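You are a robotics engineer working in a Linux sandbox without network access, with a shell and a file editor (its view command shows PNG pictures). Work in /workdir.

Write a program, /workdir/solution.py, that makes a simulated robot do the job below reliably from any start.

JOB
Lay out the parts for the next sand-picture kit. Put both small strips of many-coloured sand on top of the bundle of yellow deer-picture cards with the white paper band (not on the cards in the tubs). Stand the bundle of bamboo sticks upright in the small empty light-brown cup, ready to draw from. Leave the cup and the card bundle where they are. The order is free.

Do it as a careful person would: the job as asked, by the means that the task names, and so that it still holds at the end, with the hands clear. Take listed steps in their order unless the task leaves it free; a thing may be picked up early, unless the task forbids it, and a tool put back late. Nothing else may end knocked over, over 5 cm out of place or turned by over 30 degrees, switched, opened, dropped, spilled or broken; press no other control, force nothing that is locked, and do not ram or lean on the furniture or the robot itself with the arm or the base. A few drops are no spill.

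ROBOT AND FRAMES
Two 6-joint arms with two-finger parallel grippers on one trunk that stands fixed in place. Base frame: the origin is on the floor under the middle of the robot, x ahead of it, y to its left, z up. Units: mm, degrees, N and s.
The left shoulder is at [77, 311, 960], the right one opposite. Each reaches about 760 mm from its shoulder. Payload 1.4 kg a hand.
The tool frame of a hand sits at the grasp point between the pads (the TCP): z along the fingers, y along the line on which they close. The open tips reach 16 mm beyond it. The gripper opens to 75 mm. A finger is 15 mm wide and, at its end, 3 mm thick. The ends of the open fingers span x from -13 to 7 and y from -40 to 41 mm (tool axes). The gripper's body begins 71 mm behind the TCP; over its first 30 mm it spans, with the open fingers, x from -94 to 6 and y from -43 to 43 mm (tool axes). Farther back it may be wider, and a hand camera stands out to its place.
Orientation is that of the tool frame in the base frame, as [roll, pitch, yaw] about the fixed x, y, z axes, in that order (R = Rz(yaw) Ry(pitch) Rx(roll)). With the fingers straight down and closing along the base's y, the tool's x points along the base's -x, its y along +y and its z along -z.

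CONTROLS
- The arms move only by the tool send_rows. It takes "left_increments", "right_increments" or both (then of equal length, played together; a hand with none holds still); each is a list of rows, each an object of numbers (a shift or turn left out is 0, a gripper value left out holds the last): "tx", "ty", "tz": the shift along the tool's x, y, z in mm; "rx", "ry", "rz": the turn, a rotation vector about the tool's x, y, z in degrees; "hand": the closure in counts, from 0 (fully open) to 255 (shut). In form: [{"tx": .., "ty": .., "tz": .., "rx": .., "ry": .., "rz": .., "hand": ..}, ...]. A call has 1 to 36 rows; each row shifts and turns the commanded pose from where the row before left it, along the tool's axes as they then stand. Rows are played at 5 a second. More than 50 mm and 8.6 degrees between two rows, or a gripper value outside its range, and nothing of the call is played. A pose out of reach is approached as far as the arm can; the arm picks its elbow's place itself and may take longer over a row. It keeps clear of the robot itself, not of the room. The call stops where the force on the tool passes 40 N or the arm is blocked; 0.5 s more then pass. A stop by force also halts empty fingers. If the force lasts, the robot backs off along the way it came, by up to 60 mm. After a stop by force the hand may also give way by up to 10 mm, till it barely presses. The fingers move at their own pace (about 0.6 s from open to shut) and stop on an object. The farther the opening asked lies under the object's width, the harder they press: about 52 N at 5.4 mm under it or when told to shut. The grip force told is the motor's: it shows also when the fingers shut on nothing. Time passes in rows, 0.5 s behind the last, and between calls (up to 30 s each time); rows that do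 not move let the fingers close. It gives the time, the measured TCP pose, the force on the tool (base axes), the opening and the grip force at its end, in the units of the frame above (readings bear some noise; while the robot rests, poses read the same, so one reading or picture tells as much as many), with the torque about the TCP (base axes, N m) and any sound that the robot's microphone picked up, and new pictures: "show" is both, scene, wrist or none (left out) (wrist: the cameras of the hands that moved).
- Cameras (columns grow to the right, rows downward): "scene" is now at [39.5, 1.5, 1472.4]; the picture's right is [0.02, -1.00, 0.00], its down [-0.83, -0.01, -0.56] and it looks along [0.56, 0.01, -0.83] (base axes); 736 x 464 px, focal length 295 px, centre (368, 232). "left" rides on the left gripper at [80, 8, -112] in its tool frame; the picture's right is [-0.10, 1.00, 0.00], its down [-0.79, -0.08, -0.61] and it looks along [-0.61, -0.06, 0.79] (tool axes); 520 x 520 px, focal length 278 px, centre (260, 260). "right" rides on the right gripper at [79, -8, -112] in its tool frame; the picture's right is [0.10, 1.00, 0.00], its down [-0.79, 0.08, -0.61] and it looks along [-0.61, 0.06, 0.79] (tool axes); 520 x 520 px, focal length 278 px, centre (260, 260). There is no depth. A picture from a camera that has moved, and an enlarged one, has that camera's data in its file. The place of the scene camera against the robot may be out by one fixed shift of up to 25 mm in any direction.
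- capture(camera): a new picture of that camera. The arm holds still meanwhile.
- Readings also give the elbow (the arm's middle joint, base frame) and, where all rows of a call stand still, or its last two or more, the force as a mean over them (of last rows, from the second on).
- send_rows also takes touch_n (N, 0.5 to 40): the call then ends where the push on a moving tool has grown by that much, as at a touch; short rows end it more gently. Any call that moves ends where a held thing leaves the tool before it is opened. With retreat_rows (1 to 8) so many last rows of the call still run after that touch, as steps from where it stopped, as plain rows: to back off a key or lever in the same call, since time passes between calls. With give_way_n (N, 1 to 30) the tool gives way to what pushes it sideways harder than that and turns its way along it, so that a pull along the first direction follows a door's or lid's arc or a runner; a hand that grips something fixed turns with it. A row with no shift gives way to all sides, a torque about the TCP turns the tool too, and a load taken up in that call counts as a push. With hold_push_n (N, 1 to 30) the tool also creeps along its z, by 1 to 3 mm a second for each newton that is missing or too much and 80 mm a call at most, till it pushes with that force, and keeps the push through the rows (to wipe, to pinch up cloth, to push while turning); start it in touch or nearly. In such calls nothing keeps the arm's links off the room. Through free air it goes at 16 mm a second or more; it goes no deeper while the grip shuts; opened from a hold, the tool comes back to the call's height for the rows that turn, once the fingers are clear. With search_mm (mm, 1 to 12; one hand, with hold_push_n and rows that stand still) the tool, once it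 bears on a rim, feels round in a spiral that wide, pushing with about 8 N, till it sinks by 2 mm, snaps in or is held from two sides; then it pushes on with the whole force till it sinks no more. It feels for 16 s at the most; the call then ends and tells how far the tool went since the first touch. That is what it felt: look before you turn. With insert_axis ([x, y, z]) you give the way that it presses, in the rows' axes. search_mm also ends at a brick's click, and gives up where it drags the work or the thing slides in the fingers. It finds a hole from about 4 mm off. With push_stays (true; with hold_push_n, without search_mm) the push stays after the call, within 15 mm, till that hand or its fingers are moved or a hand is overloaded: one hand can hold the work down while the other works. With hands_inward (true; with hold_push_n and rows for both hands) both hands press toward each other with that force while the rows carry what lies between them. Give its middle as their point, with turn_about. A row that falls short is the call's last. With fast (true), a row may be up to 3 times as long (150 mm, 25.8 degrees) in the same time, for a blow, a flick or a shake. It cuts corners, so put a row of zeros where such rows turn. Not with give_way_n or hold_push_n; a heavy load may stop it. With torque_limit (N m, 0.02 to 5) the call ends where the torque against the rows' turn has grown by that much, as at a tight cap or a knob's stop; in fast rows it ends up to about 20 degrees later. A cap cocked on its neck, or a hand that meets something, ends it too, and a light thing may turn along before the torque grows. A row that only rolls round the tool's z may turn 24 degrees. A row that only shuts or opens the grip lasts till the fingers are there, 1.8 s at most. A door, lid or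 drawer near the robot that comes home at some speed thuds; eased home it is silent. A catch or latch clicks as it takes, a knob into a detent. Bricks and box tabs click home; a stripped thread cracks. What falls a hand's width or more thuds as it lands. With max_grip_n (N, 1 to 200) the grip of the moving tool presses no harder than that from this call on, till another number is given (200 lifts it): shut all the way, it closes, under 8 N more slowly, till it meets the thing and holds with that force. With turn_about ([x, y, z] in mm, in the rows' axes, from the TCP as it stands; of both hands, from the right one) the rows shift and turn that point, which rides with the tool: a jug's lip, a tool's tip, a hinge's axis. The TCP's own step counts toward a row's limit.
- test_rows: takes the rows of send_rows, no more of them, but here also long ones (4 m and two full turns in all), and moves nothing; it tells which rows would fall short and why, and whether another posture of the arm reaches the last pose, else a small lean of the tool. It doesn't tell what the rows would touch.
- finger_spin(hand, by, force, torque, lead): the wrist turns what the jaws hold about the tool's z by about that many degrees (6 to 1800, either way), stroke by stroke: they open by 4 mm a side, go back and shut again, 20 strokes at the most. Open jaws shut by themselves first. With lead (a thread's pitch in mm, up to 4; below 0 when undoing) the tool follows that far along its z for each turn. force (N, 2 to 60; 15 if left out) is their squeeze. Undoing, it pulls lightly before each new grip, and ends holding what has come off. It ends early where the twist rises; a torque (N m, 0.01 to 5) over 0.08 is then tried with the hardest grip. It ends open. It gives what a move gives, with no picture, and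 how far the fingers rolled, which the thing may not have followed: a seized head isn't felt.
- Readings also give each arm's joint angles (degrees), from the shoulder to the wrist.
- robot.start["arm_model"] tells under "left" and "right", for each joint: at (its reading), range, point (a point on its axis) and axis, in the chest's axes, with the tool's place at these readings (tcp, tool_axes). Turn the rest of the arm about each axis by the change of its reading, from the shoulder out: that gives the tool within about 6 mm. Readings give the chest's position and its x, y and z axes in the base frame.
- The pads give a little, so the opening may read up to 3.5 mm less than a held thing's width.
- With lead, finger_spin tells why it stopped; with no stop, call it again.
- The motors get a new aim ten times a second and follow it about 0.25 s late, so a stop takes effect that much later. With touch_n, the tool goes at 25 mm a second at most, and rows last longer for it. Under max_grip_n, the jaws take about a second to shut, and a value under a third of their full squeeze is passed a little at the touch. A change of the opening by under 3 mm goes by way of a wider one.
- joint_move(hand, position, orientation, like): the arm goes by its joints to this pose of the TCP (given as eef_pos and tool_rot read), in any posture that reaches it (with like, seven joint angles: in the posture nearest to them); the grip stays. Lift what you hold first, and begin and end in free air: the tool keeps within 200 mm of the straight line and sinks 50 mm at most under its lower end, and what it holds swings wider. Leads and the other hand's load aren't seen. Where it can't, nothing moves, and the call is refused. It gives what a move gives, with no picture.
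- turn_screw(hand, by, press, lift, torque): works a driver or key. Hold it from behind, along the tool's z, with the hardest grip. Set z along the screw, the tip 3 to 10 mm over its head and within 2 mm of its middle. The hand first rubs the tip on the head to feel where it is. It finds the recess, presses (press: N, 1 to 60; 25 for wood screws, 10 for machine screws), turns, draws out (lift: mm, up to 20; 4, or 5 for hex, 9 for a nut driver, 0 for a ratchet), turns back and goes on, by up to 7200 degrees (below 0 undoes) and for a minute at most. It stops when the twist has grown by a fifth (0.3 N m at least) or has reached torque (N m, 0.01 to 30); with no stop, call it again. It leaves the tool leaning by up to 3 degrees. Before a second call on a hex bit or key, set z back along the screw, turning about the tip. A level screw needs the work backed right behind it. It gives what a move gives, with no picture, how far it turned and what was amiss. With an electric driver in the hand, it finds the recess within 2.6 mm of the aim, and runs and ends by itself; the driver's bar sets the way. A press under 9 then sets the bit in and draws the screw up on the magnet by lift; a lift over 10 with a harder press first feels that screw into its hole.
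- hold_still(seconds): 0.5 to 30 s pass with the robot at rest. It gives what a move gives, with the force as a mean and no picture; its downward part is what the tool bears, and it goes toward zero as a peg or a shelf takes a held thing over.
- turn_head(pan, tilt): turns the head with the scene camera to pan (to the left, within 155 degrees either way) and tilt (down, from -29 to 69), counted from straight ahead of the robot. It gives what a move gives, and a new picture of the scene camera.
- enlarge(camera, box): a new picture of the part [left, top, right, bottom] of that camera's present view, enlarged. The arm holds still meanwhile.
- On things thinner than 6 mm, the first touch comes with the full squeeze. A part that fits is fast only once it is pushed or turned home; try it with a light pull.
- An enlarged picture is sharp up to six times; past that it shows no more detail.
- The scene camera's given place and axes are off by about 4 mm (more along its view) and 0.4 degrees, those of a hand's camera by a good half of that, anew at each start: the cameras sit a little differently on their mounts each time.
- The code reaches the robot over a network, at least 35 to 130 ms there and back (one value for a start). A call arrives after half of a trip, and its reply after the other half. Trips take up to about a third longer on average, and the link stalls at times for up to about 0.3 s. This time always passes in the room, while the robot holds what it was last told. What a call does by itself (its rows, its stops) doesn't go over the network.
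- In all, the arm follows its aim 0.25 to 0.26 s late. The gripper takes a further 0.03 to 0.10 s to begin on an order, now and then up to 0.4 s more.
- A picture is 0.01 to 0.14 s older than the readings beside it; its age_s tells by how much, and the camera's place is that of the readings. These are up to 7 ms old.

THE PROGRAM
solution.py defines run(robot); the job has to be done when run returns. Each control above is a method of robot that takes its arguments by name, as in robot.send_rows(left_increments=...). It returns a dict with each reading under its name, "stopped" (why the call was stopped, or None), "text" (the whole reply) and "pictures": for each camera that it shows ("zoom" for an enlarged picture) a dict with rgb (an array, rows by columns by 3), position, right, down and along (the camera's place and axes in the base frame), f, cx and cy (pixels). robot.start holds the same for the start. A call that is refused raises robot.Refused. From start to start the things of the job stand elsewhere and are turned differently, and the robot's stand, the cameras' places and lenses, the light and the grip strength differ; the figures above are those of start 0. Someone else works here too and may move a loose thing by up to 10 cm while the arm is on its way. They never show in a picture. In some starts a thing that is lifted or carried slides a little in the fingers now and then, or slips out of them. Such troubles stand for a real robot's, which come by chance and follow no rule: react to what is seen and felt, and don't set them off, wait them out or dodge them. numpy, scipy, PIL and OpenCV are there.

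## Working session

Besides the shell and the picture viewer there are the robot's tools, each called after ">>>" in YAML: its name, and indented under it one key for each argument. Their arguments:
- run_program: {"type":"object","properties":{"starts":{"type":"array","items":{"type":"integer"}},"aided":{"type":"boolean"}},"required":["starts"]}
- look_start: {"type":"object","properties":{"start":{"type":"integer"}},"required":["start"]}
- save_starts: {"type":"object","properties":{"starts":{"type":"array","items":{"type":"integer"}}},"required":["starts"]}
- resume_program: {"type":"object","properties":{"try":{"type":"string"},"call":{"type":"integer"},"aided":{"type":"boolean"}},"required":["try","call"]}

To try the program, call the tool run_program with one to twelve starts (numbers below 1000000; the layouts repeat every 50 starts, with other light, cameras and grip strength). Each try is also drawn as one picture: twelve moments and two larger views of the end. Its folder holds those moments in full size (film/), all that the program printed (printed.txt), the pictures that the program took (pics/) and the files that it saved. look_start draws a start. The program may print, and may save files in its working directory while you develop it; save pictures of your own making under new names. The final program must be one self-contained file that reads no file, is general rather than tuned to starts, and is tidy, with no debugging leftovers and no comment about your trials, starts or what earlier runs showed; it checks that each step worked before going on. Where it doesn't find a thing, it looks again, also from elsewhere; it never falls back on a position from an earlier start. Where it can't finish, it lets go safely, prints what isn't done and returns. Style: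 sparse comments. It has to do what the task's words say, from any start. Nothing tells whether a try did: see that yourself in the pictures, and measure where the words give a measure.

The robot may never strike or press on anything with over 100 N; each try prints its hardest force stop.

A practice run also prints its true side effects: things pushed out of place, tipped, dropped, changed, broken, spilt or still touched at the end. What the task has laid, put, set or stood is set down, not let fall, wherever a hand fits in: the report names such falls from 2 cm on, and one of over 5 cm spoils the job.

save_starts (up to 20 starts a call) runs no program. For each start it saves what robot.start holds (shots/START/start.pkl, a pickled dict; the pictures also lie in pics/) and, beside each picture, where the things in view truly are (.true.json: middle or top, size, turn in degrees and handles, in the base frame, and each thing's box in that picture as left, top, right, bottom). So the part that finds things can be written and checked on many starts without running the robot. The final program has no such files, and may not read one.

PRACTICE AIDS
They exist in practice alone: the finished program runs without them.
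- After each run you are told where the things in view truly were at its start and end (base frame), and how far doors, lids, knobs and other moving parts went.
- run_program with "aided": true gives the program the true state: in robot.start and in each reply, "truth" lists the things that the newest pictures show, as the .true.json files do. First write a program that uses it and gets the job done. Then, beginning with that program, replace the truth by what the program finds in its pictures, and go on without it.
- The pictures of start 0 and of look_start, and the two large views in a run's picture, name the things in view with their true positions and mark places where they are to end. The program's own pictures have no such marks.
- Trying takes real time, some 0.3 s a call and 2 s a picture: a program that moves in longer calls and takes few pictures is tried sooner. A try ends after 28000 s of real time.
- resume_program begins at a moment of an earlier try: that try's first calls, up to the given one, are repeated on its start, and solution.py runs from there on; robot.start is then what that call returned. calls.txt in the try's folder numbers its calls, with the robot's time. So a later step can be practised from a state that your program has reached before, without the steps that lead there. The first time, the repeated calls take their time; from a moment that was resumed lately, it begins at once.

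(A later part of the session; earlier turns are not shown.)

```bash
cd /workdir && cat src/a_head.py src/b_see.py
```

```text
"""Lay out a sand-picture kit: both sand strips onto the card bundle, the stick bundle into the cup.

All places are kept in a frame tied to the counter's tile joints. Every hand picture is aligned
to these joints, which tells where the hand truly is. Units: mm and degrees.
"""
import copy
from contextlib import suppress
from dataclasses import dataclass, replace
from functools import cached_property
from itertools import product

import cv2
import numpy as np
from scipy.optimize import least_squares
from scipy.spatial import cKDTree
from scipy.spatial.transform import Rotation

TABLE = 760.0
TILE = np.array([238.3, 228.6])
UP = np.array([0.0, 0.0, 1.0])
CARDS = np.array([117.0, 76.0, 20.0])
STRIP = np.array([54.0, 23.0, 6.0])
POD_PITCH = 13.1
# Round things as (height, radius) pairs.
CUP = ((0.0, 19.0), (48.0, 22.3))
STICKS = ((4.0, 10.3), (42.0, 13.3), (54.0, 13.9))
LYING_STICKS = ((1.0, 11.2), (50.0, 14.0), (60.0, 14.0))
CUP_HEIGHT, CUP_FLOOR, STICKS_HEIGHT, STICKS_WIDTH = 48.0, 4.0, 64.0, 30.0
NAMES = {"cards": "card bundle", "strip": "sand strip", "cup": "cup", "sticks": "stick bundle"}

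SHOULDER = {"left": np.array([60.0, 300.0, 960.0]), "right": np.array([60.0, -300.0, 960.0])}
UPPER_ARM, FOREARM, ELBOW_BEND, WRIST = 264.0, 252.25, 13.76, 74.0
TOOL = np.array([44.0, 0.0, 166.3])
TIP = 16.0
OPEN, RELEASE = 75.0, 11.0
REACH = 750.0
JOINT_RANGE = np.array([[-140, 140], [-80, 112], [36, 170], [-84, 84], [-82, 82], [-112, 112]])
# How far each joint trails its command through friction, and the travel over which that builds up.
FRICTION = np.array([0.24, 0.85, 0.48, 0.35, 0.35, 0.37])
FRICTION_TRAVEL = np.array([0.25, 0.2, 0.5, 0.5, 0.35, 0.37])
SAG = np.array([0.0, 0.12, 0.0, 0.1, 0.0, 0.0])
PLATE = np.array([[-164.0, -434.0, 790.0], [164.0, 434.0, 856.0]])


def rot(axis, deg):
    c, s = np.cos(np.radians(deg)), np.sin(np.radians(deg))
    i, j = (axis + 1) % 3, (axis + 2) % 3
    R = np.eye(3)
    R[i, i] = R[j, j] = c
    R[j, i], R[i, j] = s, -s
    return R


def turn(vector):
    return cv2.Rodrigues(np.radians(np.asarray(vector, float)))[0]


def turn_between(R0, R1):
    return Rotation.from_matrix(R1 @ R0.T).as_rotvec(degrees=True)


def level(heading):
    return np.array([np.cos(np.radians(heading)), np.sin(np.radians(heading)), 0.0])


def heading_of(v):
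    return np.degrees(np.arctan2(v[1], v[0]))


def wrap(value, period=360.0):
    return (value + period / 2) % period - period / 2


def grid(xs, ys, zs):
    return np.stack(np.meshgrid(xs, ys, zs), -1).reshape(-1, 3).astype(float)


def apart(a, b):
    return float(np.hypot(a[0] - b[0], a[1] - b[1]))


class View:
    """A picture with its camera's pose and its colour masks."""

    def __init__(self, picture):
        self.rgb, self.f = picture["rgb"], picture["f"]
        self.centre = np.array([picture["cx"], picture["cy"]], float)
        self.position = np.array(picture["position"], float)
        self.axes = np.stack([picture["right"], picture["down"], picture["along"]], 1)
        self.cover = False
        self.hsv = self.colours()
        self.joints = self.find_joints()

    def moved(self, R, t):
        view = copy.copy(self)
        view.position, view.axes = R @ self.position + t, R @ self.axes
        return view

    def rays(self, uv):
        xy = (np.asarray(uv, float) - self.centre) / self.f
        return xy @ self.axes[:, :2].T + self.axes[:, 2]

    def on_plane(self, uv, z):
        d = self.rays(uv)
        return self.position + d * ((z - self.position[2]) / np.minimum(d[..., 2:], -0.02))

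    def project(self, p):
        d = (np.asarray(p, float) - self.position) @ self.axes
        return self.centre + self.f * d[..., :2] / np.maximum(d[..., 2:], 5.0)

    def pixels(self, points):
        """Row and column indices of the points, or of the picture's nearest border."""
        return tuple(self.project(points).astype(int).clip(0, np.array(self.rgb.shape[1::-1]) - 1).T[::-1])

    def pixel_size(self, p):
        return max((p - self.position) @ self.axes[:, 2], 5.0) / self.f

    def colours(self):
        """Hue, saturation and brightness, with the white tiles as the reference."""
        image = cv2.GaussianBlur(self.rgb.astype(np.float32), (0, 0), 0.8)
        sample = image[::4, ::4].reshape(-1, 3)
        top, low = sample.max(1), sample.min(1)
        pale = sample[(low > 85) & (top < 252) & (top - low < 0.18 * top)]
        white = np.median(pale / pale.mean(1, keepdims=True), 0) * np.median(pale) if len(pale) > 50 else 180.0
        return cv2.split(cv2.cvtColor((image / white).astype(np.float32), cv2.COLOR_RGB2HSV))

    def colour(self, hue, spread, low, high=1.0, bright=0.2):
        h, s, v = self.hsv
        return (abs(wrap(h - hue)) < spread) & (s > low) & (s <= high) & (v > bright)

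    @cached_property
    def hidden(self):
        """Where dark parts of the robot block the view."""
        _, s, v = self.hsv
        return morph(((v < 0.47) & (s < 0.22)) | (v < 0.12), cv2.MORPH_OPEN, 3) | self.cover

    @property
    def visible(self):
        return np.pad(~self.hidden[1:-1, 1:-1], 1)

    def silhouette(self, points):
        mask, points = np.zeros(self.rgb.shape[:2], np.uint8), points[(points - self.position) @ self.axes[:, 2] > 8]
        if len(points):
            cv2.fillConvexPoly(mask, cv2.convexHull(np.rint(self.project(points) - 0.5).astype(np.int32)), 1)
        return mask > 0

    def find_joints(self):
        """Sub-pixel points on thin dark lines between pale areas, and the lines' directions."""
        grey = cv2.GaussianBlur(np.log(self.rgb.astype(np.float32).mean(2) + 8), (0, 0), 1.5)
        gx, gy, gxx, gyy, gxy = (cv2.Sobel(grey, -1, i, j, scale=0.125 * (i + j))
                                 for i, j in ((1, 0), (0, 1), (2, 0), (0, 2), (1, 1)))
        across = 0.5 * np.arctan2(2 * gxy, gxx - gyy)
        curve = (gxx + gyy) / 2 + np.hypot((gxx - gyy) / 2, gxy)
        nx, ny = np.cos(across), np.sin(across)
        shift = -(gx * nx + gy * ny) / np.maximum(curve, 1e-6)
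        ridge = (curve > 0.004) & (abs(shift * nx) <= 0.55) & (abs(shift * ny) <= 0.55)
        v, u = np.nonzero(np.pad(ridge[7:-7, 7:-7], 7))
        normal = np.stack([nx[v, u], ny[v, u]], 1)
        uv = np.stack([u, v], 1) + normal * shift[v, u, None] + 0.5
        _, sat, val = self.hsv
        a, b = (tuple((uv + side * 5.5 * normal).astype(int).T[::-1]) for side in (1, -1))
        pale = (np.maximum(sat[a], sat[b]) < 0.14) & (val[a] > 0.48) & (abs(val[a] - val[b]) < 0.12 * val[a])
        return uv[pale], normal[pale] @ [[0, 1], [-1, 0]]


def morph(mask, operation, radius):
    size = 2 * int(round(radius)) + 1
    kernel = cv2.getStructuringElement(cv2.MORPH_ELLIPSE, (size, size))
    return cv2.morphologyEx(mask.astype(np.uint8), operation, kernel) > 0


def joints_on_table(view, within):
    uv, along = view.joints
    p = view.on_plane(uv, TABLE)
    d = view.on_plane(uv + along, TABLE) - p
    near = np.linalg.norm(p[:, :2] - view.position[:2], axis=1) < within
    return uv[near], p[near], np.degrees(np.arctan2(d[near, 1], d[near, 0]))


def robust_fit(residuals, x, mean, information, scales, noise=1.0):
    """Gauss-Newton with a prior and outlier weights that tighten; gives x and its information."""
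    for scale in scales:
        for _ in range(3):
            r = residuals(x)
            J = np.stack([(residuals(x + step) - r) / 1e-3 for step in np.eye(len(x)) * 1e-3], 1)
            w = (abs(J).max(1) < 500) / (1 + (r / scale) ** 2) ** 2 / (noise * scale) ** 2
            H = J.T @ (J * w[:, None]) + information
            x = x - np.linalg.solve(H, J.T @ (w * r) + information @ (x - mean))
    return x, H


class Tiles:
    """The lattice of tile joints as the scene camera sees it, and that camera's tilt and height."""

    def __init__(self, view):
        uv, p, direction = joints_on_table(view, 1000)
        angle = np.degrees(np.angle(np.exp(4j * np.radians(direction)).sum())) / 4
        for _ in range(3):
            off = wrap(direction - angle, 90)
            angle += np.median(off[abs(off) < 6])
        uv, p, direction = (a[abs(off) < 6] for a in (uv, p, direction))
        _, self.angle, self.phase, scale = max(
            self.vote(view, p, direction, a, s) for a in (angle, angle + 90) for s in np.arange(0.95, 1.05, 0.005))
        family = self.family(direction)

        def residuals(x):
            self.angle, self.phase = x[0], x[1:3]
            R = turn([x[3], x[4], 0])
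            self.correction = R, view.position - R @ view.position + x[5] * UP
            return self.misfit(view.moved(*self.correction), uv, family)

        x = np.array([self.angle, *self.phase, 0, 0, (scale - 1) * (view.position[2] - TABLE)])
        x, _ = robust_fit(residuals, x, x, np.diag(np.array([2, 20, 20, 0.4, 0.4, 10]) ** -2.0), (3, 1.5, 0.7), 5)
        good = abs(residuals(x)) < 1.2
        p = view.moved(*self.correction).on_plane(uv, TABLE)[:, :2]
        self.seen = []
        for k in (0, 1):
            points = p[good & (family == k)]
            dense = cKDTree(points).query_ball_point(points, 25, return_length=True) >= 12
            self.seen.append(cKDTree(points[dense]))

    @staticmethod
    def vote(view, p, direction, angle, scale):
        coordinates = (view.position + (p - view.position) * scale) @ rot(2, angle)
        family = (abs(wrap(direction - angle, 180)) < 45).astype(int)
        total, phase = 0, []
        for k in (0, 1):
            counts = np.histogram(coordinates[family == k, k] % TILE[k], 120, (0, TILE[k]))[0]
            counts = sum(np.roll(counts, i) * (3 - abs(i)) for i in range(-2, 3))
            total += counts.max()
            phase.append((counts.argmax() + 0.5) * TILE[k] / 120)
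        return total, angle, tuple(phase), scale

    def family(self, direction):
        return (abs(wrap(direction - self.angle, 180)) < 45).astype(int)

    def misfit(self, view, uv, family):
        """Pixel distances of points from the nearest joint of their family."""
        normal = rot(2, self.angle).T[family]
        d = view.on_plane(uv, TABLE) - view.position
        off = wrap(((d + view.position) * normal).sum(1) - np.asarray(self.phase)[family], TILE[family])
        return off * view.f / np.linalg.norm(d, axis=1) * -d[:, 2] / np.hypot(d[:, 2], (d * normal).sum(1))

    def align(self, view_at, mean, covariance):
        """The parameters with which view_at(parameters) fits the joints best, or None."""
        information, results = np.linalg.inv(covariance), []
        for scales in ((25, 12, 6, 3), (8, 4, 2)):
            x = mean
            for gate, steps in ((60, scales), (15, (2, 1))):
                uv, p, direction = joints_on_table(view_at(x), 700)
                family = self.family(direction)
                distance = np.choose(family, [tree.query(p[:, :2])[0] for tree in self.seen])
                keep = (distance < gate) & (abs(wrap(direction - self.angle, 90)) < gate / 4 + 2)
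                uv, family = uv[keep], family[keep]
                if len(uv) < 60:
                    break
                x, H = robust_fit(lambda y: self.misfit(view_at(y), uv, family), x, mean, information, steps, 4)
            else:
                good = abs(self.misfit(view_at(x), uv, family)) < 1.5
                surprise = (x - mean) @ information @ (x - mean)
                if good.sum() > 100 and surprise < 60:
                    results.append((good.sum() - surprise, x, np.linalg.inv(H)))
        return max(results, key=lambda r: r[0])[1:] if results else None


@dataclass(eq=False)
class Thing:
    """A thing's foot point and axes; round things have their axis as z."""
    kind: str
    foot: np.ndarray
    axes: np.ndarray
    score: float = 1.0
    seen: float = 1.0

    @property
    def heading(self):
        return heading_of(self.axes[:, 0])

    @property
    def upright(self):
        return self.axes[2, 2] > 0.8

    @property
    def shape(self):
        return SHAPES["lying" if self.kind == "sticks" and not self.upright else self.kind]

    @property
    def middle(self):
        return self.foot + self.axes[:, 2] * self.shape[:, 2].max() / 2

    @property
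    def points(self):
        return self.foot + self.shape @ self.axes.T

    def grown(self, factor):
        return self.middle + (self.points - self.middle) * factor

    def local(self, p):
        return (p - self.foot) @ self.axes


def box_shape(size):
    return np.array([[x, y, z] for x in (-0.5, 0.5) for y in (-0.5, 0.5) for z in (0, 1)]) * size


def round_shape(profile):
    return np.array([level(a) * r + z * UP for z, r in profile for a in range(0, 360, 15)])


SHAPES = {"cards": box_shape(CARDS), "strip": box_shape(STRIP), "cup": round_shape(CUP),
          "sticks": round_shape(STICKS), "lying": round_shape(LYING_STICKS)}


def standing(kind, x):
    return Thing(kind, np.array([x[0], x[1], TABLE]), rot(2, x[2] if len(x) > 2 else 0))


def lying_sticks(x):
    axes = rot(2, x[2]) @ rot(1, 88)
    return Thing("sticks", np.array([x[0], x[1], TABLE + 14]) - axes[:, 2] * LYING_STICKS[-1][0] / 2, axes)


def in_reach(p):
    return p[0] > 0 and min(apart(p, s) for s in SHOULDER.values()) < REACH


class Patch:
    """A coloured patch of a view, to be matched with a thing's silhouette."""

    def __init__(self, view, mask, hidden):
        self.view, self.mask = view, mask
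        self.hidden = morph(hidden, cv2.MORPH_DILATE, 3)
        self.hidden[:2] = self.hidden[-2:] = self.hidden[:, :2] = self.hidden[:, -2:] = True
        contours = cv2.findContours(mask.astype(np.uint8), cv2.RETR_EXTERNAL, cv2.CHAIN_APPROX_NONE)[0]
        edge = np.vstack(contours)[:, 0] if contours else np.zeros((0, 2), int)
        edge = edge[~self.hidden[edge[:, 1], edge[:, 0]]]
        self.edge = edge[::len(edge) // 250 + 1] + 0.5

    def hull(self, thing):
        uv = self.view.project(thing.points)
        return uv[cv2.convexHull(uv.astype(np.float32), returnPoints=False)[:, 0]]

    def misfit(self, thing):
        """How far each edge point lies outside the silhouette, in mm."""
        hull = self.hull(thing)
        normal = (np.roll(hull, -1, 0) - hull) @ [[0, -1], [1, 0]]
        normal /= np.linalg.norm(normal, axis=1, keepdims=True) + 1e-9
        outside = (self.edge @ normal.T - (hull * normal).sum(1)).max(1) + 0.5
        return outside * self.view.pixel_size(thing.middle)

    def rate(self, thing):
        """The thing with its overlap score and the share of it that is in view."""
        model, free = self.view.silhouette(thing.points), ~self.hidden
        area = cv2.contourArea(self.hull(thing).astype(np.float32))
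        score = (model & self.mask & free).sum() / max(((model | self.mask) & free).sum(), 1)
        return replace(thing, score=score, seen=(model & free).sum() / max(area, 1))

    def fit(self, make, starts):
        found = []
        for x in starts if len(self.edge) > 15 else ():
            for scale in (4, 1):
                x = least_squares(lambda y: self.misfit(make(y)), x, loss="cauchy", f_scale=scale, max_nfev=25).x
            found.append(self.rate(make(x)))
        return found


def blobs(view, mask, z, smallest, largest):
    """Connected parts of a mask whose area at height z is within bounds: (place, label), and the labels."""
    count, labels, stats, centres = cv2.connectedComponentsWithStats(mask.astype(np.uint8))
    parts = []
    for i in range(1, count):
        p = view.on_plane(centres[i] + 0.5, z)
        if stats[i, 4] >= 5 and smallest < stats[i, 4] * view.pixel_size(p) ** 2 < largest and in_reach(p):
            parts.append((p, i))
    return parts, labels


def filled(mask):
    contours = cv2.findContours(mask.astype(np.uint8), cv2.RETR_EXTERNAL, cv2.CHAIN_APPROX_SIMPLE)[0]
    return cv2.drawContours(np.zeros(mask.shape, np.uint8), contours, -1, 1, -1) > 0


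def hull_of(mask):
    v, u = np.nonzero(mask)
    return cv2.convexHull(np.stack([u, v], 1).astype(np.int32))[:, 0]


def convex(mask):
    return cv2.fillConvexPoly(np.zeros(mask.shape, np.uint8), hull_of(mask), 1) > 0


def stands_free(view, thing):
    """Whether mostly bare counter, or the cards, show around the thing."""
    radius = 85 if thing.kind == "cards" else 50
    ring = view.pixels([[*thing.middle[:2], TABLE] + radius * level(a) for a in range(0, 360, 10)])
    visible = view.visible[ring] & ~view.silhouette(thing.grown(1.3))[ring]
    bare = (view.hsv[1][ring] < 0.115) | (view.colour(59, 10, 0)[ring] & (thing.kind != "cards"))
    return visible.sum() > 5 and bare[visible].mean() > 0.65


def best(view, things, score, seen, known):
    """The likeliest of the things that fit well enough, with enough of them in view."""
    def moved(thing):
        return np.inf if known is None else apart(thing.foot, known.foot)

    things = [t for t in things if t.score > score and t.seen > seen and in_reach(t.foot)]
    things.sort(key=lambda t: t.score + 0.1 * t.seen + 0.15 * (moved(t) < 120), reverse=True)
    return next((t for t in things if moved(t) < 20 or stands_free(view, t)), None)


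def card_guesses(outline):
    """Poses that put the cards' corners on those of a possibly cut-off outline."""
    edges = np.roll(outline, -1, 0) - outline
    longest = edges[np.argsort(-np.linalg.norm(edges, axis=1))[:3]]
    for heading in {round(heading_of(e) / 5) * 5 % 90 + quarter for e in longest for quarter in (0, 90)}:
        axes = rot(2, heading)[:2, :2]
        low, high = (outline @ axes).min(0), (outline @ axes).max(0)
        options = [{a + s / 2, b - s / 2} if b - a < s - 10 else {(a + b) / 2} for a, b, s in zip(low, high, CARDS)]
        yield from ([*(axes @ middle), heading] for middle in product(*options))


def find_cards(view, known=None, cover=False):
    """The yellow bundle with a band across its middle; where a known pose fits as well as any, that one."""
    top = TABLE + CARDS[2]
    yellow = morph(view.colour(59, 13, 0.16, bright=0.12), cv2.MORPH_OPEN, 1).astype(np.uint8)
    for r, g, _ in pod_rows(view, top):
        cv2.circle(yellow, tuple(map(int, (r + g) / 2)), int(0.5 * apart(r, g)) + 1, 0, -1)
    pods = morph(view.colour(59, 180, 0.25) & ~view.colour(59, 16, 0), cv2.MORPH_DILATE, 1)
    parts, labels = blobs(view, yellow, top, 15, 16000)
    found = []
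    for seed, _ in blobs(view, yellow, top, 400, 16000)[0]:
        if any(apart(seed, t.foot) < 50 and t.score > 0.8 for t in found):
            continue
        mask = np.isin(labels, [i for p, i in parts if apart(p, seed) < 100])
        patch = Patch(view, convex(mask), view.hidden | cover)
        patch.edge = patch.edge[morph(mask, cv2.MORPH_DILATE, 1.5)[tuple(patch.edge.astype(int).T[::-1])]]
        guesses = card_guesses(view.on_plane(hull_of(mask) + 0.5, top)[:, :2])
        guesses = sorted(guesses, key=lambda x: -patch.rate(standing("cards", x)).score)[:4]
        if known is not None and apart(known.foot, seed) < 80:
            guesses.append([*known.foot[:2], known.heading])
        for cards in patch.fit(lambda x: standing("cards", x), guesses):
            band = view.pixels(cards.foot + grid((-6, 6), range(-32, 33, 4), [CARDS[2]]) @ cards.axes.T)
            in_view = ~(patch.hidden | pods)[band]
            if known is not None and apart(known.foot, cards.foot) < 8 and abs(wrap(known.heading - cards.heading, 180)) < 8:
                found.append(replace(cards, score=cards.score + 0.04))
            elif in_view.sum() < 8 or mask[band][in_view].mean() < 0.4:
                found.append(cards)
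    return best(view, found, 0.84, 0.12, known)


def wood_mask(view, size):
    """The bamboo's strong orange-brown, with the gaps between single sticks closed."""
    mask = view.colour(24, 22, 0.44, bright=0.1)
    return filled(morph(morph(mask, cv2.MORPH_CLOSE, 1.2 / size), cv2.MORPH_OPEN, max(1.5 / size, 1)))


def near_size(view):
    return (view.position[2] - TABLE - 30) * 1.1 / view.f


def band_redness(view, sticks):
    """How far the hue dips where a lying bundle has its red band, near its top."""
    rings = [[[*level(a)[:2] * 14, z] for a in range(140, 221, 10)] for z in np.arange(40.0, 58.0)]
    hue = wrap(view.hsv[0][view.pixels(sticks.foot + np.array(rings) @ sticks.axes.T)]).mean(0)
    return np.median(hue) - hue.min()


def find_sticks(view, known=None):
    parts, labels = blobs(view, wood_mask(view, near_size(view)), TABLE + 30, 300, 4000)
    found = []
    for p, i in parts:
        patch = Patch(view, convex(labels == i), view.hidden)
        found += patch.fit(lambda x: standing("sticks", x), [p[:2]])
        flat = view.on_plane(np.argwhere(patch.mask)[:, ::-1], TABLE + 14)[:, :2]
        heading = heading_of(np.linalg.eigh(np.cov(flat.T))[1][:, 1])
        if lying := patch.fit(lying_sticks, [[*flat.mean(0), heading], [*flat.mean(0), heading + 180]]):
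            lying = max(lying, key=lambda t: t.score + band_redness(view, t) / 60)
            found.append(replace(lying, score=lying.score - 0.03))
    return best(view, found, 0.7, 0.5, known)


def find_cup(view, known=None, cover=False):
    size = near_size(view)
    wood = morph(wood_mask(view, size), cv2.MORPH_DILATE, 2.5 / size)
    brown = view.colour(27, 13, 0.115, 0.5, 0.3) & ~wood
    brown = filled(morph(morph(brown, cv2.MORPH_OPEN, max(0.8 / size, 1)), cv2.MORPH_CLOSE, 2 / size))
    parts, labels = blobs(view, brown, TABLE + 24, 120, 5000)
    foreign = morph(view.colour(27, 180, 0.2) & ~view.colour(27, 15, 0), cv2.MORPH_OPEN, 2)
    found = []
    for seed, _ in blobs(view, brown, TABLE + 24, 400, 5000)[0]:
        mask = np.isin(labels, [i for p, i in parts if apart(p, seed) < 45])
        found += Patch(view, mask, view.hidden | wood | foreign | cover).fit(lambda x: standing("cup", x), [seed[:2]])
    parts, labels = blobs(view, filled(brown | wood), TABLE + 24, 1200, 5000)
    for seed, i in parts:
        full = Patch(view, labels == i, view.hidden | foreign | cover).fit(lambda x: standing("cup", x), [seed[:2]])
        found += [replace(cup, score=cup.score - 0.1) for cup in full]
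    return best(view, found, 0.72, 0.5, known)


def on_cards(cards, p, margin=0.0):
    return cards is not None and bool(np.all(abs(cards.local(p)[..., :2]) < CARDS[:2] / 2 - margin))


def gap_between(a, b):
    """The gap between the outlines of two box-shaped things; negative if they overlap."""
    return max((np.maximum(corners.min(0), -corners.max(0)) - box.shape.max(0))[:2].max()
               for box, corners in ((a, a.local(b.points)), (b, b.local(a.points))))


def pod_rows(view, z):
    """Pixels of the red, green and blue pod of every strip that lies at about that height."""
    masks = (morph(view.colour(hue, spread, 0.25), cv2.MORPH_CLOSE, 3) for hue, spread in ((354, 16), (132, 24), (218, 18)))
    red, green, blue = ([p for p, _ in blobs(view, mask, z, 14, 450)[0]] for mask in masks)
    rows = []
    for g in green:
        pairs = [(np.linalg.norm((r + 2 * b) / 3 - g) + abs(apart(r, b) - 3 * POD_PITCH) / 3, r, b)
                 for r in red if apart(r, g) < 40 for b in blue if apart(b, g) < 22]
        error, r, b = min(pairs, key=lambda pair: pair[0], default=(np.inf, None, None))
        if error < 6:
            rows.append(view.project(np.array([r, g, b])))
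    return rows


def strip_at(view, row, z, rise=(0, 0, 0)):
    """The strip over height z with its pods that much higher; the score is its length against the true one."""
    r, g, b = (view.on_plane(uv, z + 3.5 + more) for uv, more in zip(row, rise))
    middle = 0.43 * r + 0.21 * g + 0.36 * b
    return Thing("strip", np.array([*middle[:2], z]), rot(2, heading_of(b - r)), np.linalg.norm(b - r) / 3 / POD_PITCH)


def strip_by_cards(view, row, cards):
    """A strip near the cards may lie on them, lie beside them or lean on their edge."""
    top, flat = strip_at(view, row, TABLE + CARDS[2]), strip_at(view, row, TABLE)
    if on_cards(cards, top.points, -6):
        return top
    options = [(0, top)] * on_cards(cards, top.foot) + [(0, flat)] * int(gap_between(flat, cards) > -3)
    for rise, high_end in (((3, 14, 20), 1), ((20, 9, 3), -1)):
        ramp = strip_at(view, row, TABLE, rise)
        if on_cards(cards, ramp.foot + high_end * 24 * ramp.axes[:, 0], -4) and not on_cards(cards, ramp.foot, 3):
            options.append((0.03, ramp))
    return min(options, key=lambda option: option[0] + abs(option[1].score - 1), default=(0, flat))[1]


def find_strips(view, cards):
    """Strips on the bare counter or at the card bundle; those in a finished kit are left out."""
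    strips = []
    for row in pod_rows(view, TABLE + 12):
        strip = strip_at(view, row, TABLE)
        ring = strip.foot + np.array([level(a) * [36, 20, 0] for a in range(0, 360, 15)]) @ strip.axes.T
        if cards is not None and apart(cards.foot, strip.foot) < 120:
            strips.append(strip_by_cards(view, row, cards))
        elif view.colour(56, 16, 0.12)[view.pixels(ring)].mean() < 0.4:
            strips.append(strip)
    return strips


def coloured_share(view, points, cover, if_hidden):
    """How much of the outline of these points shows something other than the bare counter."""
    area = view.silhouette(points) & ~morph(view.hidden | cover, cv2.MORPH_DILATE, 3)
    coloured = view.colour(42, 30, 0.115) | view.colour(0, 180, 0.3)
    return coloured[area].mean() if area.sum() > 150 else if_hidden


def base_shift(view):
    """Where the robot's base lies in the head camera's frame, judged by the corners of its dark plate."""
    grey = np.log(view.rgb.astype(np.float32).mean(2) + 8)
    steps = np.arange(-36, 36, 0.5)
    x, y, z = PLATE[1]

    def edge(points, outward):
        uv = view.project(points + steps[:, None, None] * outward).astype(np.float32) - 0.5
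        profile = cv2.remap(grey, uv, None, cv2.INTER_LINEAR)
        change = np.percentile(abs(profile[6:] - profile[:-6]), 60, axis=1)
        first = np.argmax(change > 0.15)
        return [steps[3 + first + change[first:first + 6].argmax()] * outward] if first else []

    shift = sum(edge(grid([x], np.linspace(-400, 400, 81), [z]), level(0)), np.zeros(3))
    sides = [s for sign in (1, -1) for s in edge(shift + grid(x - np.arange(4, 20, 2), [sign * y], [z]), level(90 * sign))]
    return shift + (np.mean(sides, 0) if sides else 0)


def camera_shift(view, p, R):
    """How far the hand camera sits from its given place (tool axes), judged by the open fingertips."""
    grey = cv2.GaussianBlur(view.rgb.astype(np.float32).mean(2), (0, 0), 0.7)
    xs, ys = np.arange(-8, 19, 0.1), np.arange(27.5, 50, 0.1)
    x, y = np.meshgrid(xs, ys, indexing="ij")
    tips = []
    for sign in (1, -1):
        uv = view.project(p + np.stack([x, sign * y, np.full(x.shape, TIP)], -1) @ R.T) - 0.5
        image = cv2.remap(grey, uv.astype(np.float32), None, cv2.INTER_LINEAR)
        dark, light = np.percentile(image, [5, 70])
        labels = cv2.connectedComponents((image < (dark + light) / 2).astype(np.uint8))[1]
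        if light < 1.8 * dark or not labels[0].any():
            return None
        finger = labels == np.bincount(labels[0][labels[0] > 0]).argmax()
        end = np.nonzero(finger.sum(1) > 10)[0].max(initial=0)
        band = finger[max(end - 40, 0):end - 15]
        if not 50 < end < len(xs) - 5 or abs(band.sum(1).mean() - 50) > 8:
            return None
        tips.append([xs[end], sign * ys[np.nonzero(band)[1]].mean(), TIP])
    a, b = np.array(tips)
    if abs(a[0] - b[0]) > 1.3:
        return None
    camera = (view.position - p) @ R
    return np.array([5.7, 0, TIP]) - camera - ((a + b) / 2 - camera) * 80.9 / (a[1] - b[1])
```

```bash
cd /workdir && cat src/c_arm.py
```

```text
class Setback(Exception):
    """A step did not work out; the job goes on from a fresh look."""


@dataclass
class Pose:
    p: np.ndarray
    R: np.ndarray

    def shifted(self, up=0.0, back=0.0):
        return Pose(self.p + up * UP - back * self.R[:, 2], self.R)

    def carries(self, thing):
        """A thing given in tool axes, in the counter's frame."""
        return replace(thing, foot=self.p + self.R @ thing.foot, axes=self.R @ thing.axes)

    def grips(self, thing):
        """A thing given in the counter's frame, in tool axes."""
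        return replace(thing, foot=(thing.foot - self.p) @ self.R, axes=self.R.T @ thing.axes)


def forward(side, q):
    pitch = q[1] + q[2] + q[3]
    angles = np.radians([q[1], q[1] + q[2] - ELBOW_BEND, pitch])
    links = np.array([UPPER_ARM, FOREARM, WRIST])
    swing = rot(2, q[0])
    R = swing @ rot(1, pitch) @ rot(0, q[4]) @ rot(2, q[5])
    return Pose(SHOULDER[side] + swing @ [20 + links @ np.sin(angles), 0, links @ np.cos(angles)] + R @ TOOL, R)


def inverse(side, pose):
    """Joint angles with the elbow up; out of reach, those of the stretched arm."""
    w = pose.p - pose.R @ TOOL - SHOULDER[side]
    swing = heading_of(w)
    M = rot(2, -swing) @ pose.R
    pitch = np.arctan2(M[0, 2], M[2, 2]) % (2 * np.pi)
    r, z = np.hypot(w[0], w[1]) - 20 - WRIST * np.sin(pitch), w[2] - WRIST * np.cos(pitch)
    bend = np.arccos(np.clip((r * r + z * z - UPPER_ARM ** 2 - FOREARM ** 2) / (2 * UPPER_ARM * FOREARM), -1, 1))
    lift = np.arctan2(r, z) - np.arctan2(FOREARM * np.sin(bend), UPPER_ARM + FOREARM * np.cos(bend))
    q = np.degrees([0, lift, bend, pitch - lift - bend, -np.arcsin(M[1, 2]), np.arctan2(M[1, 0], M[1, 1])])
    return q + [swing, 0, ELBOW_BEND, -ELBOW_BEND, 0, 0]


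def fingertips_at(point, heading, lean):
    """The pose whose lowest fingertip edge is at the point; a positive lean tips the fingers toward heading."""
    R = rot(2, heading) @ rot(1, 180 - lean)
    p = point - R @ [-1.5, 0, TIP - 5]
    p[2] = point[2] - min((R @ [x, 0, TIP])[2] for x in (-7, 5.5))
    return Pose(p, R)


# A finger's back edge and thickness at each tool z, and balls (x, y, z, radius) for the rest of the hand.
FINGER = np.array([[x, y, z] for z, back, thick in ((16, -7, 3), (10, -13, 4), (4, -18, 5), (-4, -25, 7), (-13, -33, 11),
                                                    (-24, -42, 17), (-37, -60, 26), (-48, -96, 27), (-58, -96, 27))
                   for x in np.linspace(back, 6, 2 + (6 - back) // 12) for y in (0, thick)])
BODY = np.vstack([np.c_[grid(np.linspace(-90, 2, 6), np.linspace(-40, 40, 5), [-62, -85]), np.full(60, 10)],
                  np.c_[grid([0, 25, 50, 70], [-8, 8], [-118]), np.full(8, 12)],
                  [[87, -8, -120, 22], [87, 8, -120, 22], [-44, 0, -115, 36], [-44, 0, -166, 62]]])


def hand_balls(pose, opening, load=None):
    finger = FINGER + [0, opening / 2, 0]
    balls = np.vstack([np.pad(np.vstack([finger, finger * [1, -1, 1]]), ((0, 0), (0, 1))), BODY])
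    if load is not None:
        balls = np.vstack([balls, np.pad(load.foot + solid_points(load.kind) @ load.axes.T, ((0, 0), (0, 1)))])
    return pose.p + balls[:, :3] @ pose.R.T, balls[:, 3]


def solid_points(kind):
    if kind == "strip":
        return grid(np.linspace(-0.5, 0.5, 5), [-0.5, 0, 0.5], [0, 1]) * STRIP
    return round_shape(((0, 13), (20, 14), (40, 15.5), (STICKS_HEIGHT, 15.5)))[::3]


def outside(excess):
    return np.linalg.norm(np.maximum(excess, 0), axis=1) + np.minimum(excess.max(1), 0)


def body_distance(points):
    """From the robot's base plate and its shoulders."""
    plate = outside(abs(points - PLATE.mean(0)) - (PLATE[1] - PLATE[0]) / 2)
    shoulders = [np.maximum(np.hypot(*(points - s)[:, :2].T) - 60, abs(points[:, 2] - 950) - 100) for s in SHOULDER.values()]
    return np.min([plate, *shoulders], 0)


def distance_to(thing, points):
    q = thing.local(points)
    if thing.kind in ("cards", "strip"):
        size = CARDS if thing.kind == "cards" else STRIP
        return outside(abs(q - size[2] / 2 * UP) - size / 2)
    radius, height = (CUP[-1][1], CUP_HEIGHT) if thing.kind == "cup" else (STICKS_WIDTH / 2, STICKS_HEIGHT)
    return outside(np.stack([np.hypot(q[:, 0], q[:, 1]) - radius, abs(q[:, 2] - height / 2) - height / 2], 1))


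class Scene:
    """What is known to lie on the counter."""
    CELL, CORNER, CLUTTER_HEIGHT = 3.0, np.array([-100.0, -900.0]), 14.0

    def __init__(self):
        self.cards = self.cup = self.sticks = self.dropped = None
        self.strips, self.places, self.base = [], [], np.zeros(3)
        self.clutter = np.full((350, 600), 999.0)

    @property
    def things(self):
        return [t for t in (self.cards, self.cup, self.sticks, *self.strips) if t is not None]

    @property
    def missing(self):
        return [kind for kind in ("cards", "cup", "sticks") if getattr(self, kind) is None] + ["strip"] * (2 - len(self.strips))

    @property
    def out_of_place(self):
        """The sticks and strips that are not at their goal, or got there only by falling."""
        things = [t for t in (self.sticks, *self.strips) if t is not None]
        alike = [t for t in things if self.dropped and t.kind == self.dropped.kind and self.dropped.foot[2] > t.foot[2] + 18]
        fallen = min(alike, key=lambda t: apart(t.foot, self.dropped.foot), default=None)
        return [t for t in things if t is fallen or not self.is_at_goal(t)]

    def goal_of(self, thing):
        return self.cards if thing.kind == "strip" else self.cup

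    def support(self, thing):
        """The cards or the cup, if the thing rests on or in them."""
        goal = self.goal_of(thing)
        return goal if goal is not None and thing.upright and distance_to(goal, thing.foot[None])[0] < 0.5 else None

    def is_at_goal(self, thing):
        if thing.kind == "sticks":
            return self.support(thing) is not None and apart(thing.foot, self.cup.foot) < 13
        return on_cards(self.cards, thing.points, -6) and all(gap_between(thing, s) > -5 for s in self.strips if s is not thing)

    def seat_sticks(self):
        if self.sticks is not None and self.support(self.sticks) is not None:
            self.sticks.foot[2] = TABLE + CUP_FLOOR

    def add(self, thing):
        if thing.kind == "strip":
            self.strips.append(thing)
        else:
            self.sticks = thing

    def remove(self, thing):
        self.strips = [s for s in self.strips if s is not thing]
        self.sticks = None if thing is self.sticks else self.sticks
        if self.dropped is not None and self.dropped.kind == thing.kind:
            self.dropped = None

    def behind_plate(self, view):
        view.cover = view.silhouette(self.base + grid(*np.linspace(PLATE[0] - 2, PLATE[1] + 2, 20).T))
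        return view

    def observe(self, views):
        """Find everything anew in the head's view, or what is missing in the last of the hand views after it."""
        for kind, find in (("cards", find_cards), ("cup", find_cup), ("sticks", find_sticks)):
            if len(views) == 1 or getattr(self, kind) is None:
                setattr(self, kind, find(views[-1], getattr(self, kind)))
        self.seat_sticks()
        self.strips = []
        for view in views:
            self.strips += [s for s in find_strips(view, self.cards) if all(apart(s.foot, t.foot) > 14 for t in self.strips)]
        self.strips = sorted(self.strips, key=lambda s: apart(s.foot, (self.cards or s).foot))[:2]
        self.places += [t.foot for t in self.things if all(apart(t.foot, p) > 30 for p in self.places)]
        self.map_clutter(views[0])

    def map_clutter(self, view):
        """Distances from whatever else is coloured or dark on the counter."""
        rows, columns = np.indices(self.clutter.shape)
        points = np.stack([rows * self.CELL + self.CORNER[0], columns * self.CELL + self.CORNER[1], 0 * rows + TABLE], -1)
        own = sum(view.silhouette(t.grown(1.25)) for t in self.things) + view.cover
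        _, s, v = view.hsv
        uv = view.project(points).astype(np.float32)
        coloured, dark = (cv2.remap(morph(m & (own == 0), cv2.MORPH_OPEN, 2).astype(np.uint8), uv, None, cv2.INTER_NEAREST) > 0
                          for m in ((s > 0.25) & (v > 0.25), v < 0.3))
        free = ~(coloured | (dark & (points[..., 0] > 280)))
        self.clutter = (cv2.distanceTransform(free.astype(np.uint8), cv2.DIST_L2, 5) - 0.5) * self.CELL

    def room_at(self, points):
        cells = np.rint((points[..., :2] - self.CORNER) / self.CELL).astype(int).clip(0, np.array(self.clutter.shape) - 1)
        return self.clutter[cells[..., 0], cells[..., 1]]


class Arm:
    """One arm, with a running estimate of how its joints and base differ from their readings."""

    def __init__(self, link, side, scene):
        self.link, self.side, self.scene = link, side, scene
        self.offsets = np.zeros(9)
        self.covariance = np.diag(np.array([2.5] * 6 + [10, 10, 8]) ** 2)
        self.lead = np.zeros(6)
        self.shifts, self.failed = [], []
        self.load = self.aim = None
        self.held_width, self.aligned = 0.0, False
        self.parked = np.array([95.0 if side == "left" else -95.0, -10, 100, 80, 0, 0])
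        self.hand_view()

    def read(self, name):
        return self.link.readings[f"{self.side}_{name}"]

    @property
    def joints(self):
        R = Rotation.from_euler("xyz", self.read("tool_rot"), degrees=True).as_matrix()
        return inverse(self.side, Pose(np.array(self.read("eef_pos")), R))

    @property
    def opening(self):
        return self.read("opening")

    @property
    def pose(self):
        return self.pose_at(self.joints)

    def pose_at(self, q, offsets=None):
        offsets = self.offsets if offsets is None else offsets
        pose = forward(self.side, q + offsets[:6])
        return Pose(pose.p + offsets[6:], pose.R)

    def solve(self, pose):
        return inverse(self.side, Pose(pose.p - self.offsets[6:], pose.R)) - self.offsets[:6]

    def leeway(self, pose):
        """Degrees left to the nearest joint limit; negative out of reach."""
        q = self.solve(pose)
        bend = q[2] + self.offsets[2] - JOINT_RANGE[2, 0] + 4
        return min((q - JOINT_RANGE[:, 0]).min(), (JOINT_RANGE[:, 1] - q).min(), bend)

    def own_room(self, pose, opening, load=None):
        """The hand's distance from the robot's body, both as it is and as the robot reads it."""
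        if pose.p[0] > 480:
            return 99.0
        points, radii = hand_balls(pose, opening, load)
        true = (body_distance(points - self.scene.base) - radii).min()
        points, radii = hand_balls(forward(self.side, self.solve(pose)), opening)
        return min(true, (body_distance(points) - radii).min()) - 5

    def clearance(self, pose, opening, ignore=(), load=None, floor=False):
        """The hand's distance from everything known; the fingertips may touch the counter unless floor is set."""
        points, radii = hand_balls(pose, opening, load)
        height = points[:, 2] - TABLE
        distances = [np.maximum(self.scene.room_at(points), height - Scene.CLUTTER_HEIGHT),
                     np.where(floor | (np.linalg.norm(points - pose.p, axis=1) > 62), height, 99)]
        distances += [distance_to(t, points) for t in self.scene.things if t not in ignore]
        return min((np.min(distances, 0) - radii).min(), self.own_room(pose, opening, load))

    def rows(self, path, speed):
        """Increments along a path of joint angles, eased at both ends."""
        dense = np.vstack([np.linspace(a, b, 12, endpoint=False) for a, b in zip(path, path[1:])] + [path[-1]])
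        poses = [forward(self.side, q) for q in dense]
        cost = np.cumsum([0] + [max(np.linalg.norm(b.p - a.p) / speed, np.linalg.norm(turn_between(a.R, b.R)) / 7.5) + 1e-9
                                for a, b in zip(poses, poses[1:])])
        count = int(np.ceil(cost[-1]))
        weights = np.r_[0.5, np.ones(count - 1), 0.5] if count > 1 else np.ones(1)
        marks = np.r_[0, np.cumsum(weights)] * cost[-1] / weights.sum()
        poses = [forward(self.side, np.array([np.interp(m, cost, column) for column in dense.T])) for m in marks]
        steps = [[*((b.p - a.p) @ a.R), *(turn_between(a.R, b.R) @ a.R)] for a, b in zip(poses, poses[1:])]
        return [dict(zip(("tx", "ty", "tz", "rx", "ry", "rz"), map(float, step))) for step in steps]

    def send(self, rows, opening=None, **options):
        if opening is not None:
            rows[0]["hand"] = int(np.clip(round(255 * (1 - opening / OPEN)), 0, 255))
        for i in range(0, len(rows), 36):
            reply = self.link.call("send_rows", **{f"{self.side}_increments": rows[i:i + 36]}, **options)
            if reply["stopped"]:
                break
        return reply

    def check(self, reply, held_up=False):
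        trouble = reply["stopped"] or ("out of reach" if "out of reach" in reply["text"] else held_up and "held up")
        if trouble:
            self.relax()
        if self.load is not None and self.opening < self.held_width - 6:
            self.scene.dropped, self.load, self.aim = self.pose.carries(self.load), None, None
            raise Setback(f"the {NAMES[self.scene.dropped.kind]} slipped out of the fingers")
        if trouble:
            raise Setback(f"the {self.side} arm did not get there: {trouble}")

    def relax(self):
        """Make the present pose the commanded one, so that the hand stops pushing."""
        self.lead = np.zeros(6)
        with suppress(Setback):
            self.link.call("joint_move", hand=self.side, position=self.read("eef_pos"),
                           orientation=self.read("tool_rot"), like=self.read("joint angles"))

    def move(self, path, speed, opening=None):
        """Through these joint angles; the command leads each joint by what its friction holds back."""
        start, path = self.joints, np.clip(path, *(JOINT_RANGE + [-3, 3]).T)
        commands = [start + self.lead]
        for a, b in zip([start, *path], path):
            lead = FRICTION * np.tanh((b - a) / FRICTION_TRAVEL) - SAG
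            commands += [a + lead, b + lead]
        reply = self.send(self.rows(commands, speed), opening)
        short = path[-1] - self.joints
        self.lead = lead + 0.75 * short
        self.check(reply, abs(short).max() > 4.5 or np.linalg.norm(self.pose_at(path[-1]).p - self.pose.p) > 22)

    def line(self, goal, opening=None):
        self.move([self.solve(goal)], 10.0, opening)

    def settle(self, goal, across=1.5, vertical=2.0):
        for _ in range(5):
            error = goal.p - self.pose.p
            if np.hypot(*error[:2]) < across and abs(error[2]) < vertical:
                return
            self.line(goal)
        if np.linalg.norm(goal.p - self.pose.p) > 3 * max(across, vertical):
            raise Setback(f"the {self.side} hand does not settle")

    def lower(self, goal, step=10.0):
        """Straight down in short steps; gives the height over the goal at which the hand came to rest."""
        while (height := self.pose.p[2] - goal.p[2]) > 1.2:
            self.line(goal.shifted(max(height - step, 0) if height > step + 3 else 0))
            if height - (self.pose.p[2] - goal.p[2]) < 0.3 * min(height, step):
                break
        return self.pose.p[2] - goal.p[2]

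    def touch_down(self):
        """Straight down from where the hand is, till the fingertips rest on something."""
        self.line(self.pose.shifted(-5))
        for _ in range(3):
            before = self.pose
            self.line(before.shifted(-7.5))
            if before.p[2] - self.pose.p[2] < 2:
                break

    def path_is_clear(self, path, opening, margin):
        ends = [self.clearance(self.pose_at(q), opening, load=self.load, floor=True) for q in (path[0], path[-1])]
        dense = np.vstack([np.linspace(a, b, 2 + int(abs(b - a).max() / 2)) for a, b in zip(path, path[1:])])
        poses = [self.pose_at(q) for q in dense]
        for pose in poses:
            needed = min(margin, *(c - 3 + 0.25 * np.linalg.norm(pose.p - end.p) for c, end in zip(ends, (poses[0], poses[-1]))))
            if self.clearance(pose, opening, load=self.load, floor=True) < needed:
                return False
        return True

    def above(self, pose, height, opening):
        """A reachable pose that much higher: straight up, or else partly back along the fingers."""
        for back in (0, 0.25, 0.5, 0.75, 1):
            higher = pose.shifted(height * (1 + back * pose.R[2, 2]), height * back)
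            if self.leeway(higher) > 0 and self.own_room(higher, opening) > 0:
                return higher
        return self.pose_at((self.solve(pose) - np.array([0, 0.15, 0, 0, 0, 0]) * height).clip(*JOINT_RANGE.T))

    def lift(self, height, straight=16.0):
        clear = self.pose.shifted(straight)
        self.move([self.solve(clear), self.solve(self.above(clear, height - straight, self.opening))], 10.0)

    def route(self, goal, opening, must):
        def raised(q, height):
            return self.solve(self.above(self.pose_at(q), height, opening))

        start = self.joints
        options = [[]]
        for height in (25, 55, 90, 140):
            a, b = raised(start, height), raised(goal, height)
            options += [[a, b], [a, raised((a + b) / 2, height), b]]
        a, b = raised(start, 50), raised(goal, 50)
        for lift, bend, wrist in ((20, 85, 65), (0, 90, 60)):
            c, d = (np.array([q[0], lift, bend, wrist, 0, q[5]]) for q in (start, goal))
            options += [[a, c, b], [a, d, b], [a, c, d, b]]
        for margin in (28, 15, 5):
            for via in options:
                if self.path_is_clear([start, *via, goal], opening, margin):
                    return [start, *via, goal]
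        if not must:
            raise Setback(f"the {self.side} arm has no clear way")
        return [start, *options[-1], goal]

    def travel(self, goal, opening=None, must=False):
        path = self.route(self.solve(goal), max(self.opening, opening or 0), must)
        self.move(path[1:], 40.0 if self.load is None else 28.0, opening)

    def park(self):
        if abs(self.joints - self.parked).max() > 12:
            self.travel(self.pose_at(self.parked), must=True)

    def hand_view(self):
        """The newest hand picture, with the camera's place on the hand corrected."""
        view, read = View(self.link.readings["pictures"][self.side]), forward(self.side, self.joints)
        if self.opening > OPEN - 1.5 and (shift := camera_shift(view, read.p, read.R)) is not None:
            self.shifts.append(shift)
        if self.shifts:
            view.position += read.R @ np.median(self.shifts, 0)
        return view

    def look(self):
        """A hand picture, placed by the tile joints; this also corrects the arm's offsets."""
        self.check(self.send([{}], show="wrist"))
        view, q = self.hand_view(), self.joints
        read = forward(self.side, q)

        def view_at(offsets):
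            true = self.pose_at(q, offsets)
            R = true.R @ read.R.T
            return view.moved(R, true.p - R @ read.p)

        drift = np.diag(np.array([0.3, 0.4, 0.5, 0.8, 0.4, 0.4, 1, 1, 1]) ** 2)
        result = self.link.tiles.align(view_at, self.offsets, self.covariance + drift)
        if result is not None:
            self.offsets, self.covariance = result
        self.aligned = result is not None
        return self.scene.behind_plate(view_at(self.offsets))

    def set_opening(self, opening):
        self.send([{}], opening)

    def release(self):
        """Ease off first, or the opening fingers drag what they rest on."""
        self.line(self.pose.shifted(1.5))
        self.load = None
        self.set_opening(self.opening + RELEASE + 2)

    def grip(self, force, low, high):
        self.send([{}], 0, max_grip_n=force)
        self.send([{}])
        self.held_width = self.opening
        return low < self.opening < high


class Link:
    """The robot, with its latest readings."""

    def __init__(self, robot):
        self.robot, self.readings, self.tiles = robot, dict(robot.start), None

    def call(self, name, **arguments):
        try:
            reply = getattr(self.robot, name)(**arguments)
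        except self.robot.Refused as refusal:
            raise Setback(f"{name} was refused: {refusal}") from None
        self.readings.update(reply)
        return reply
```

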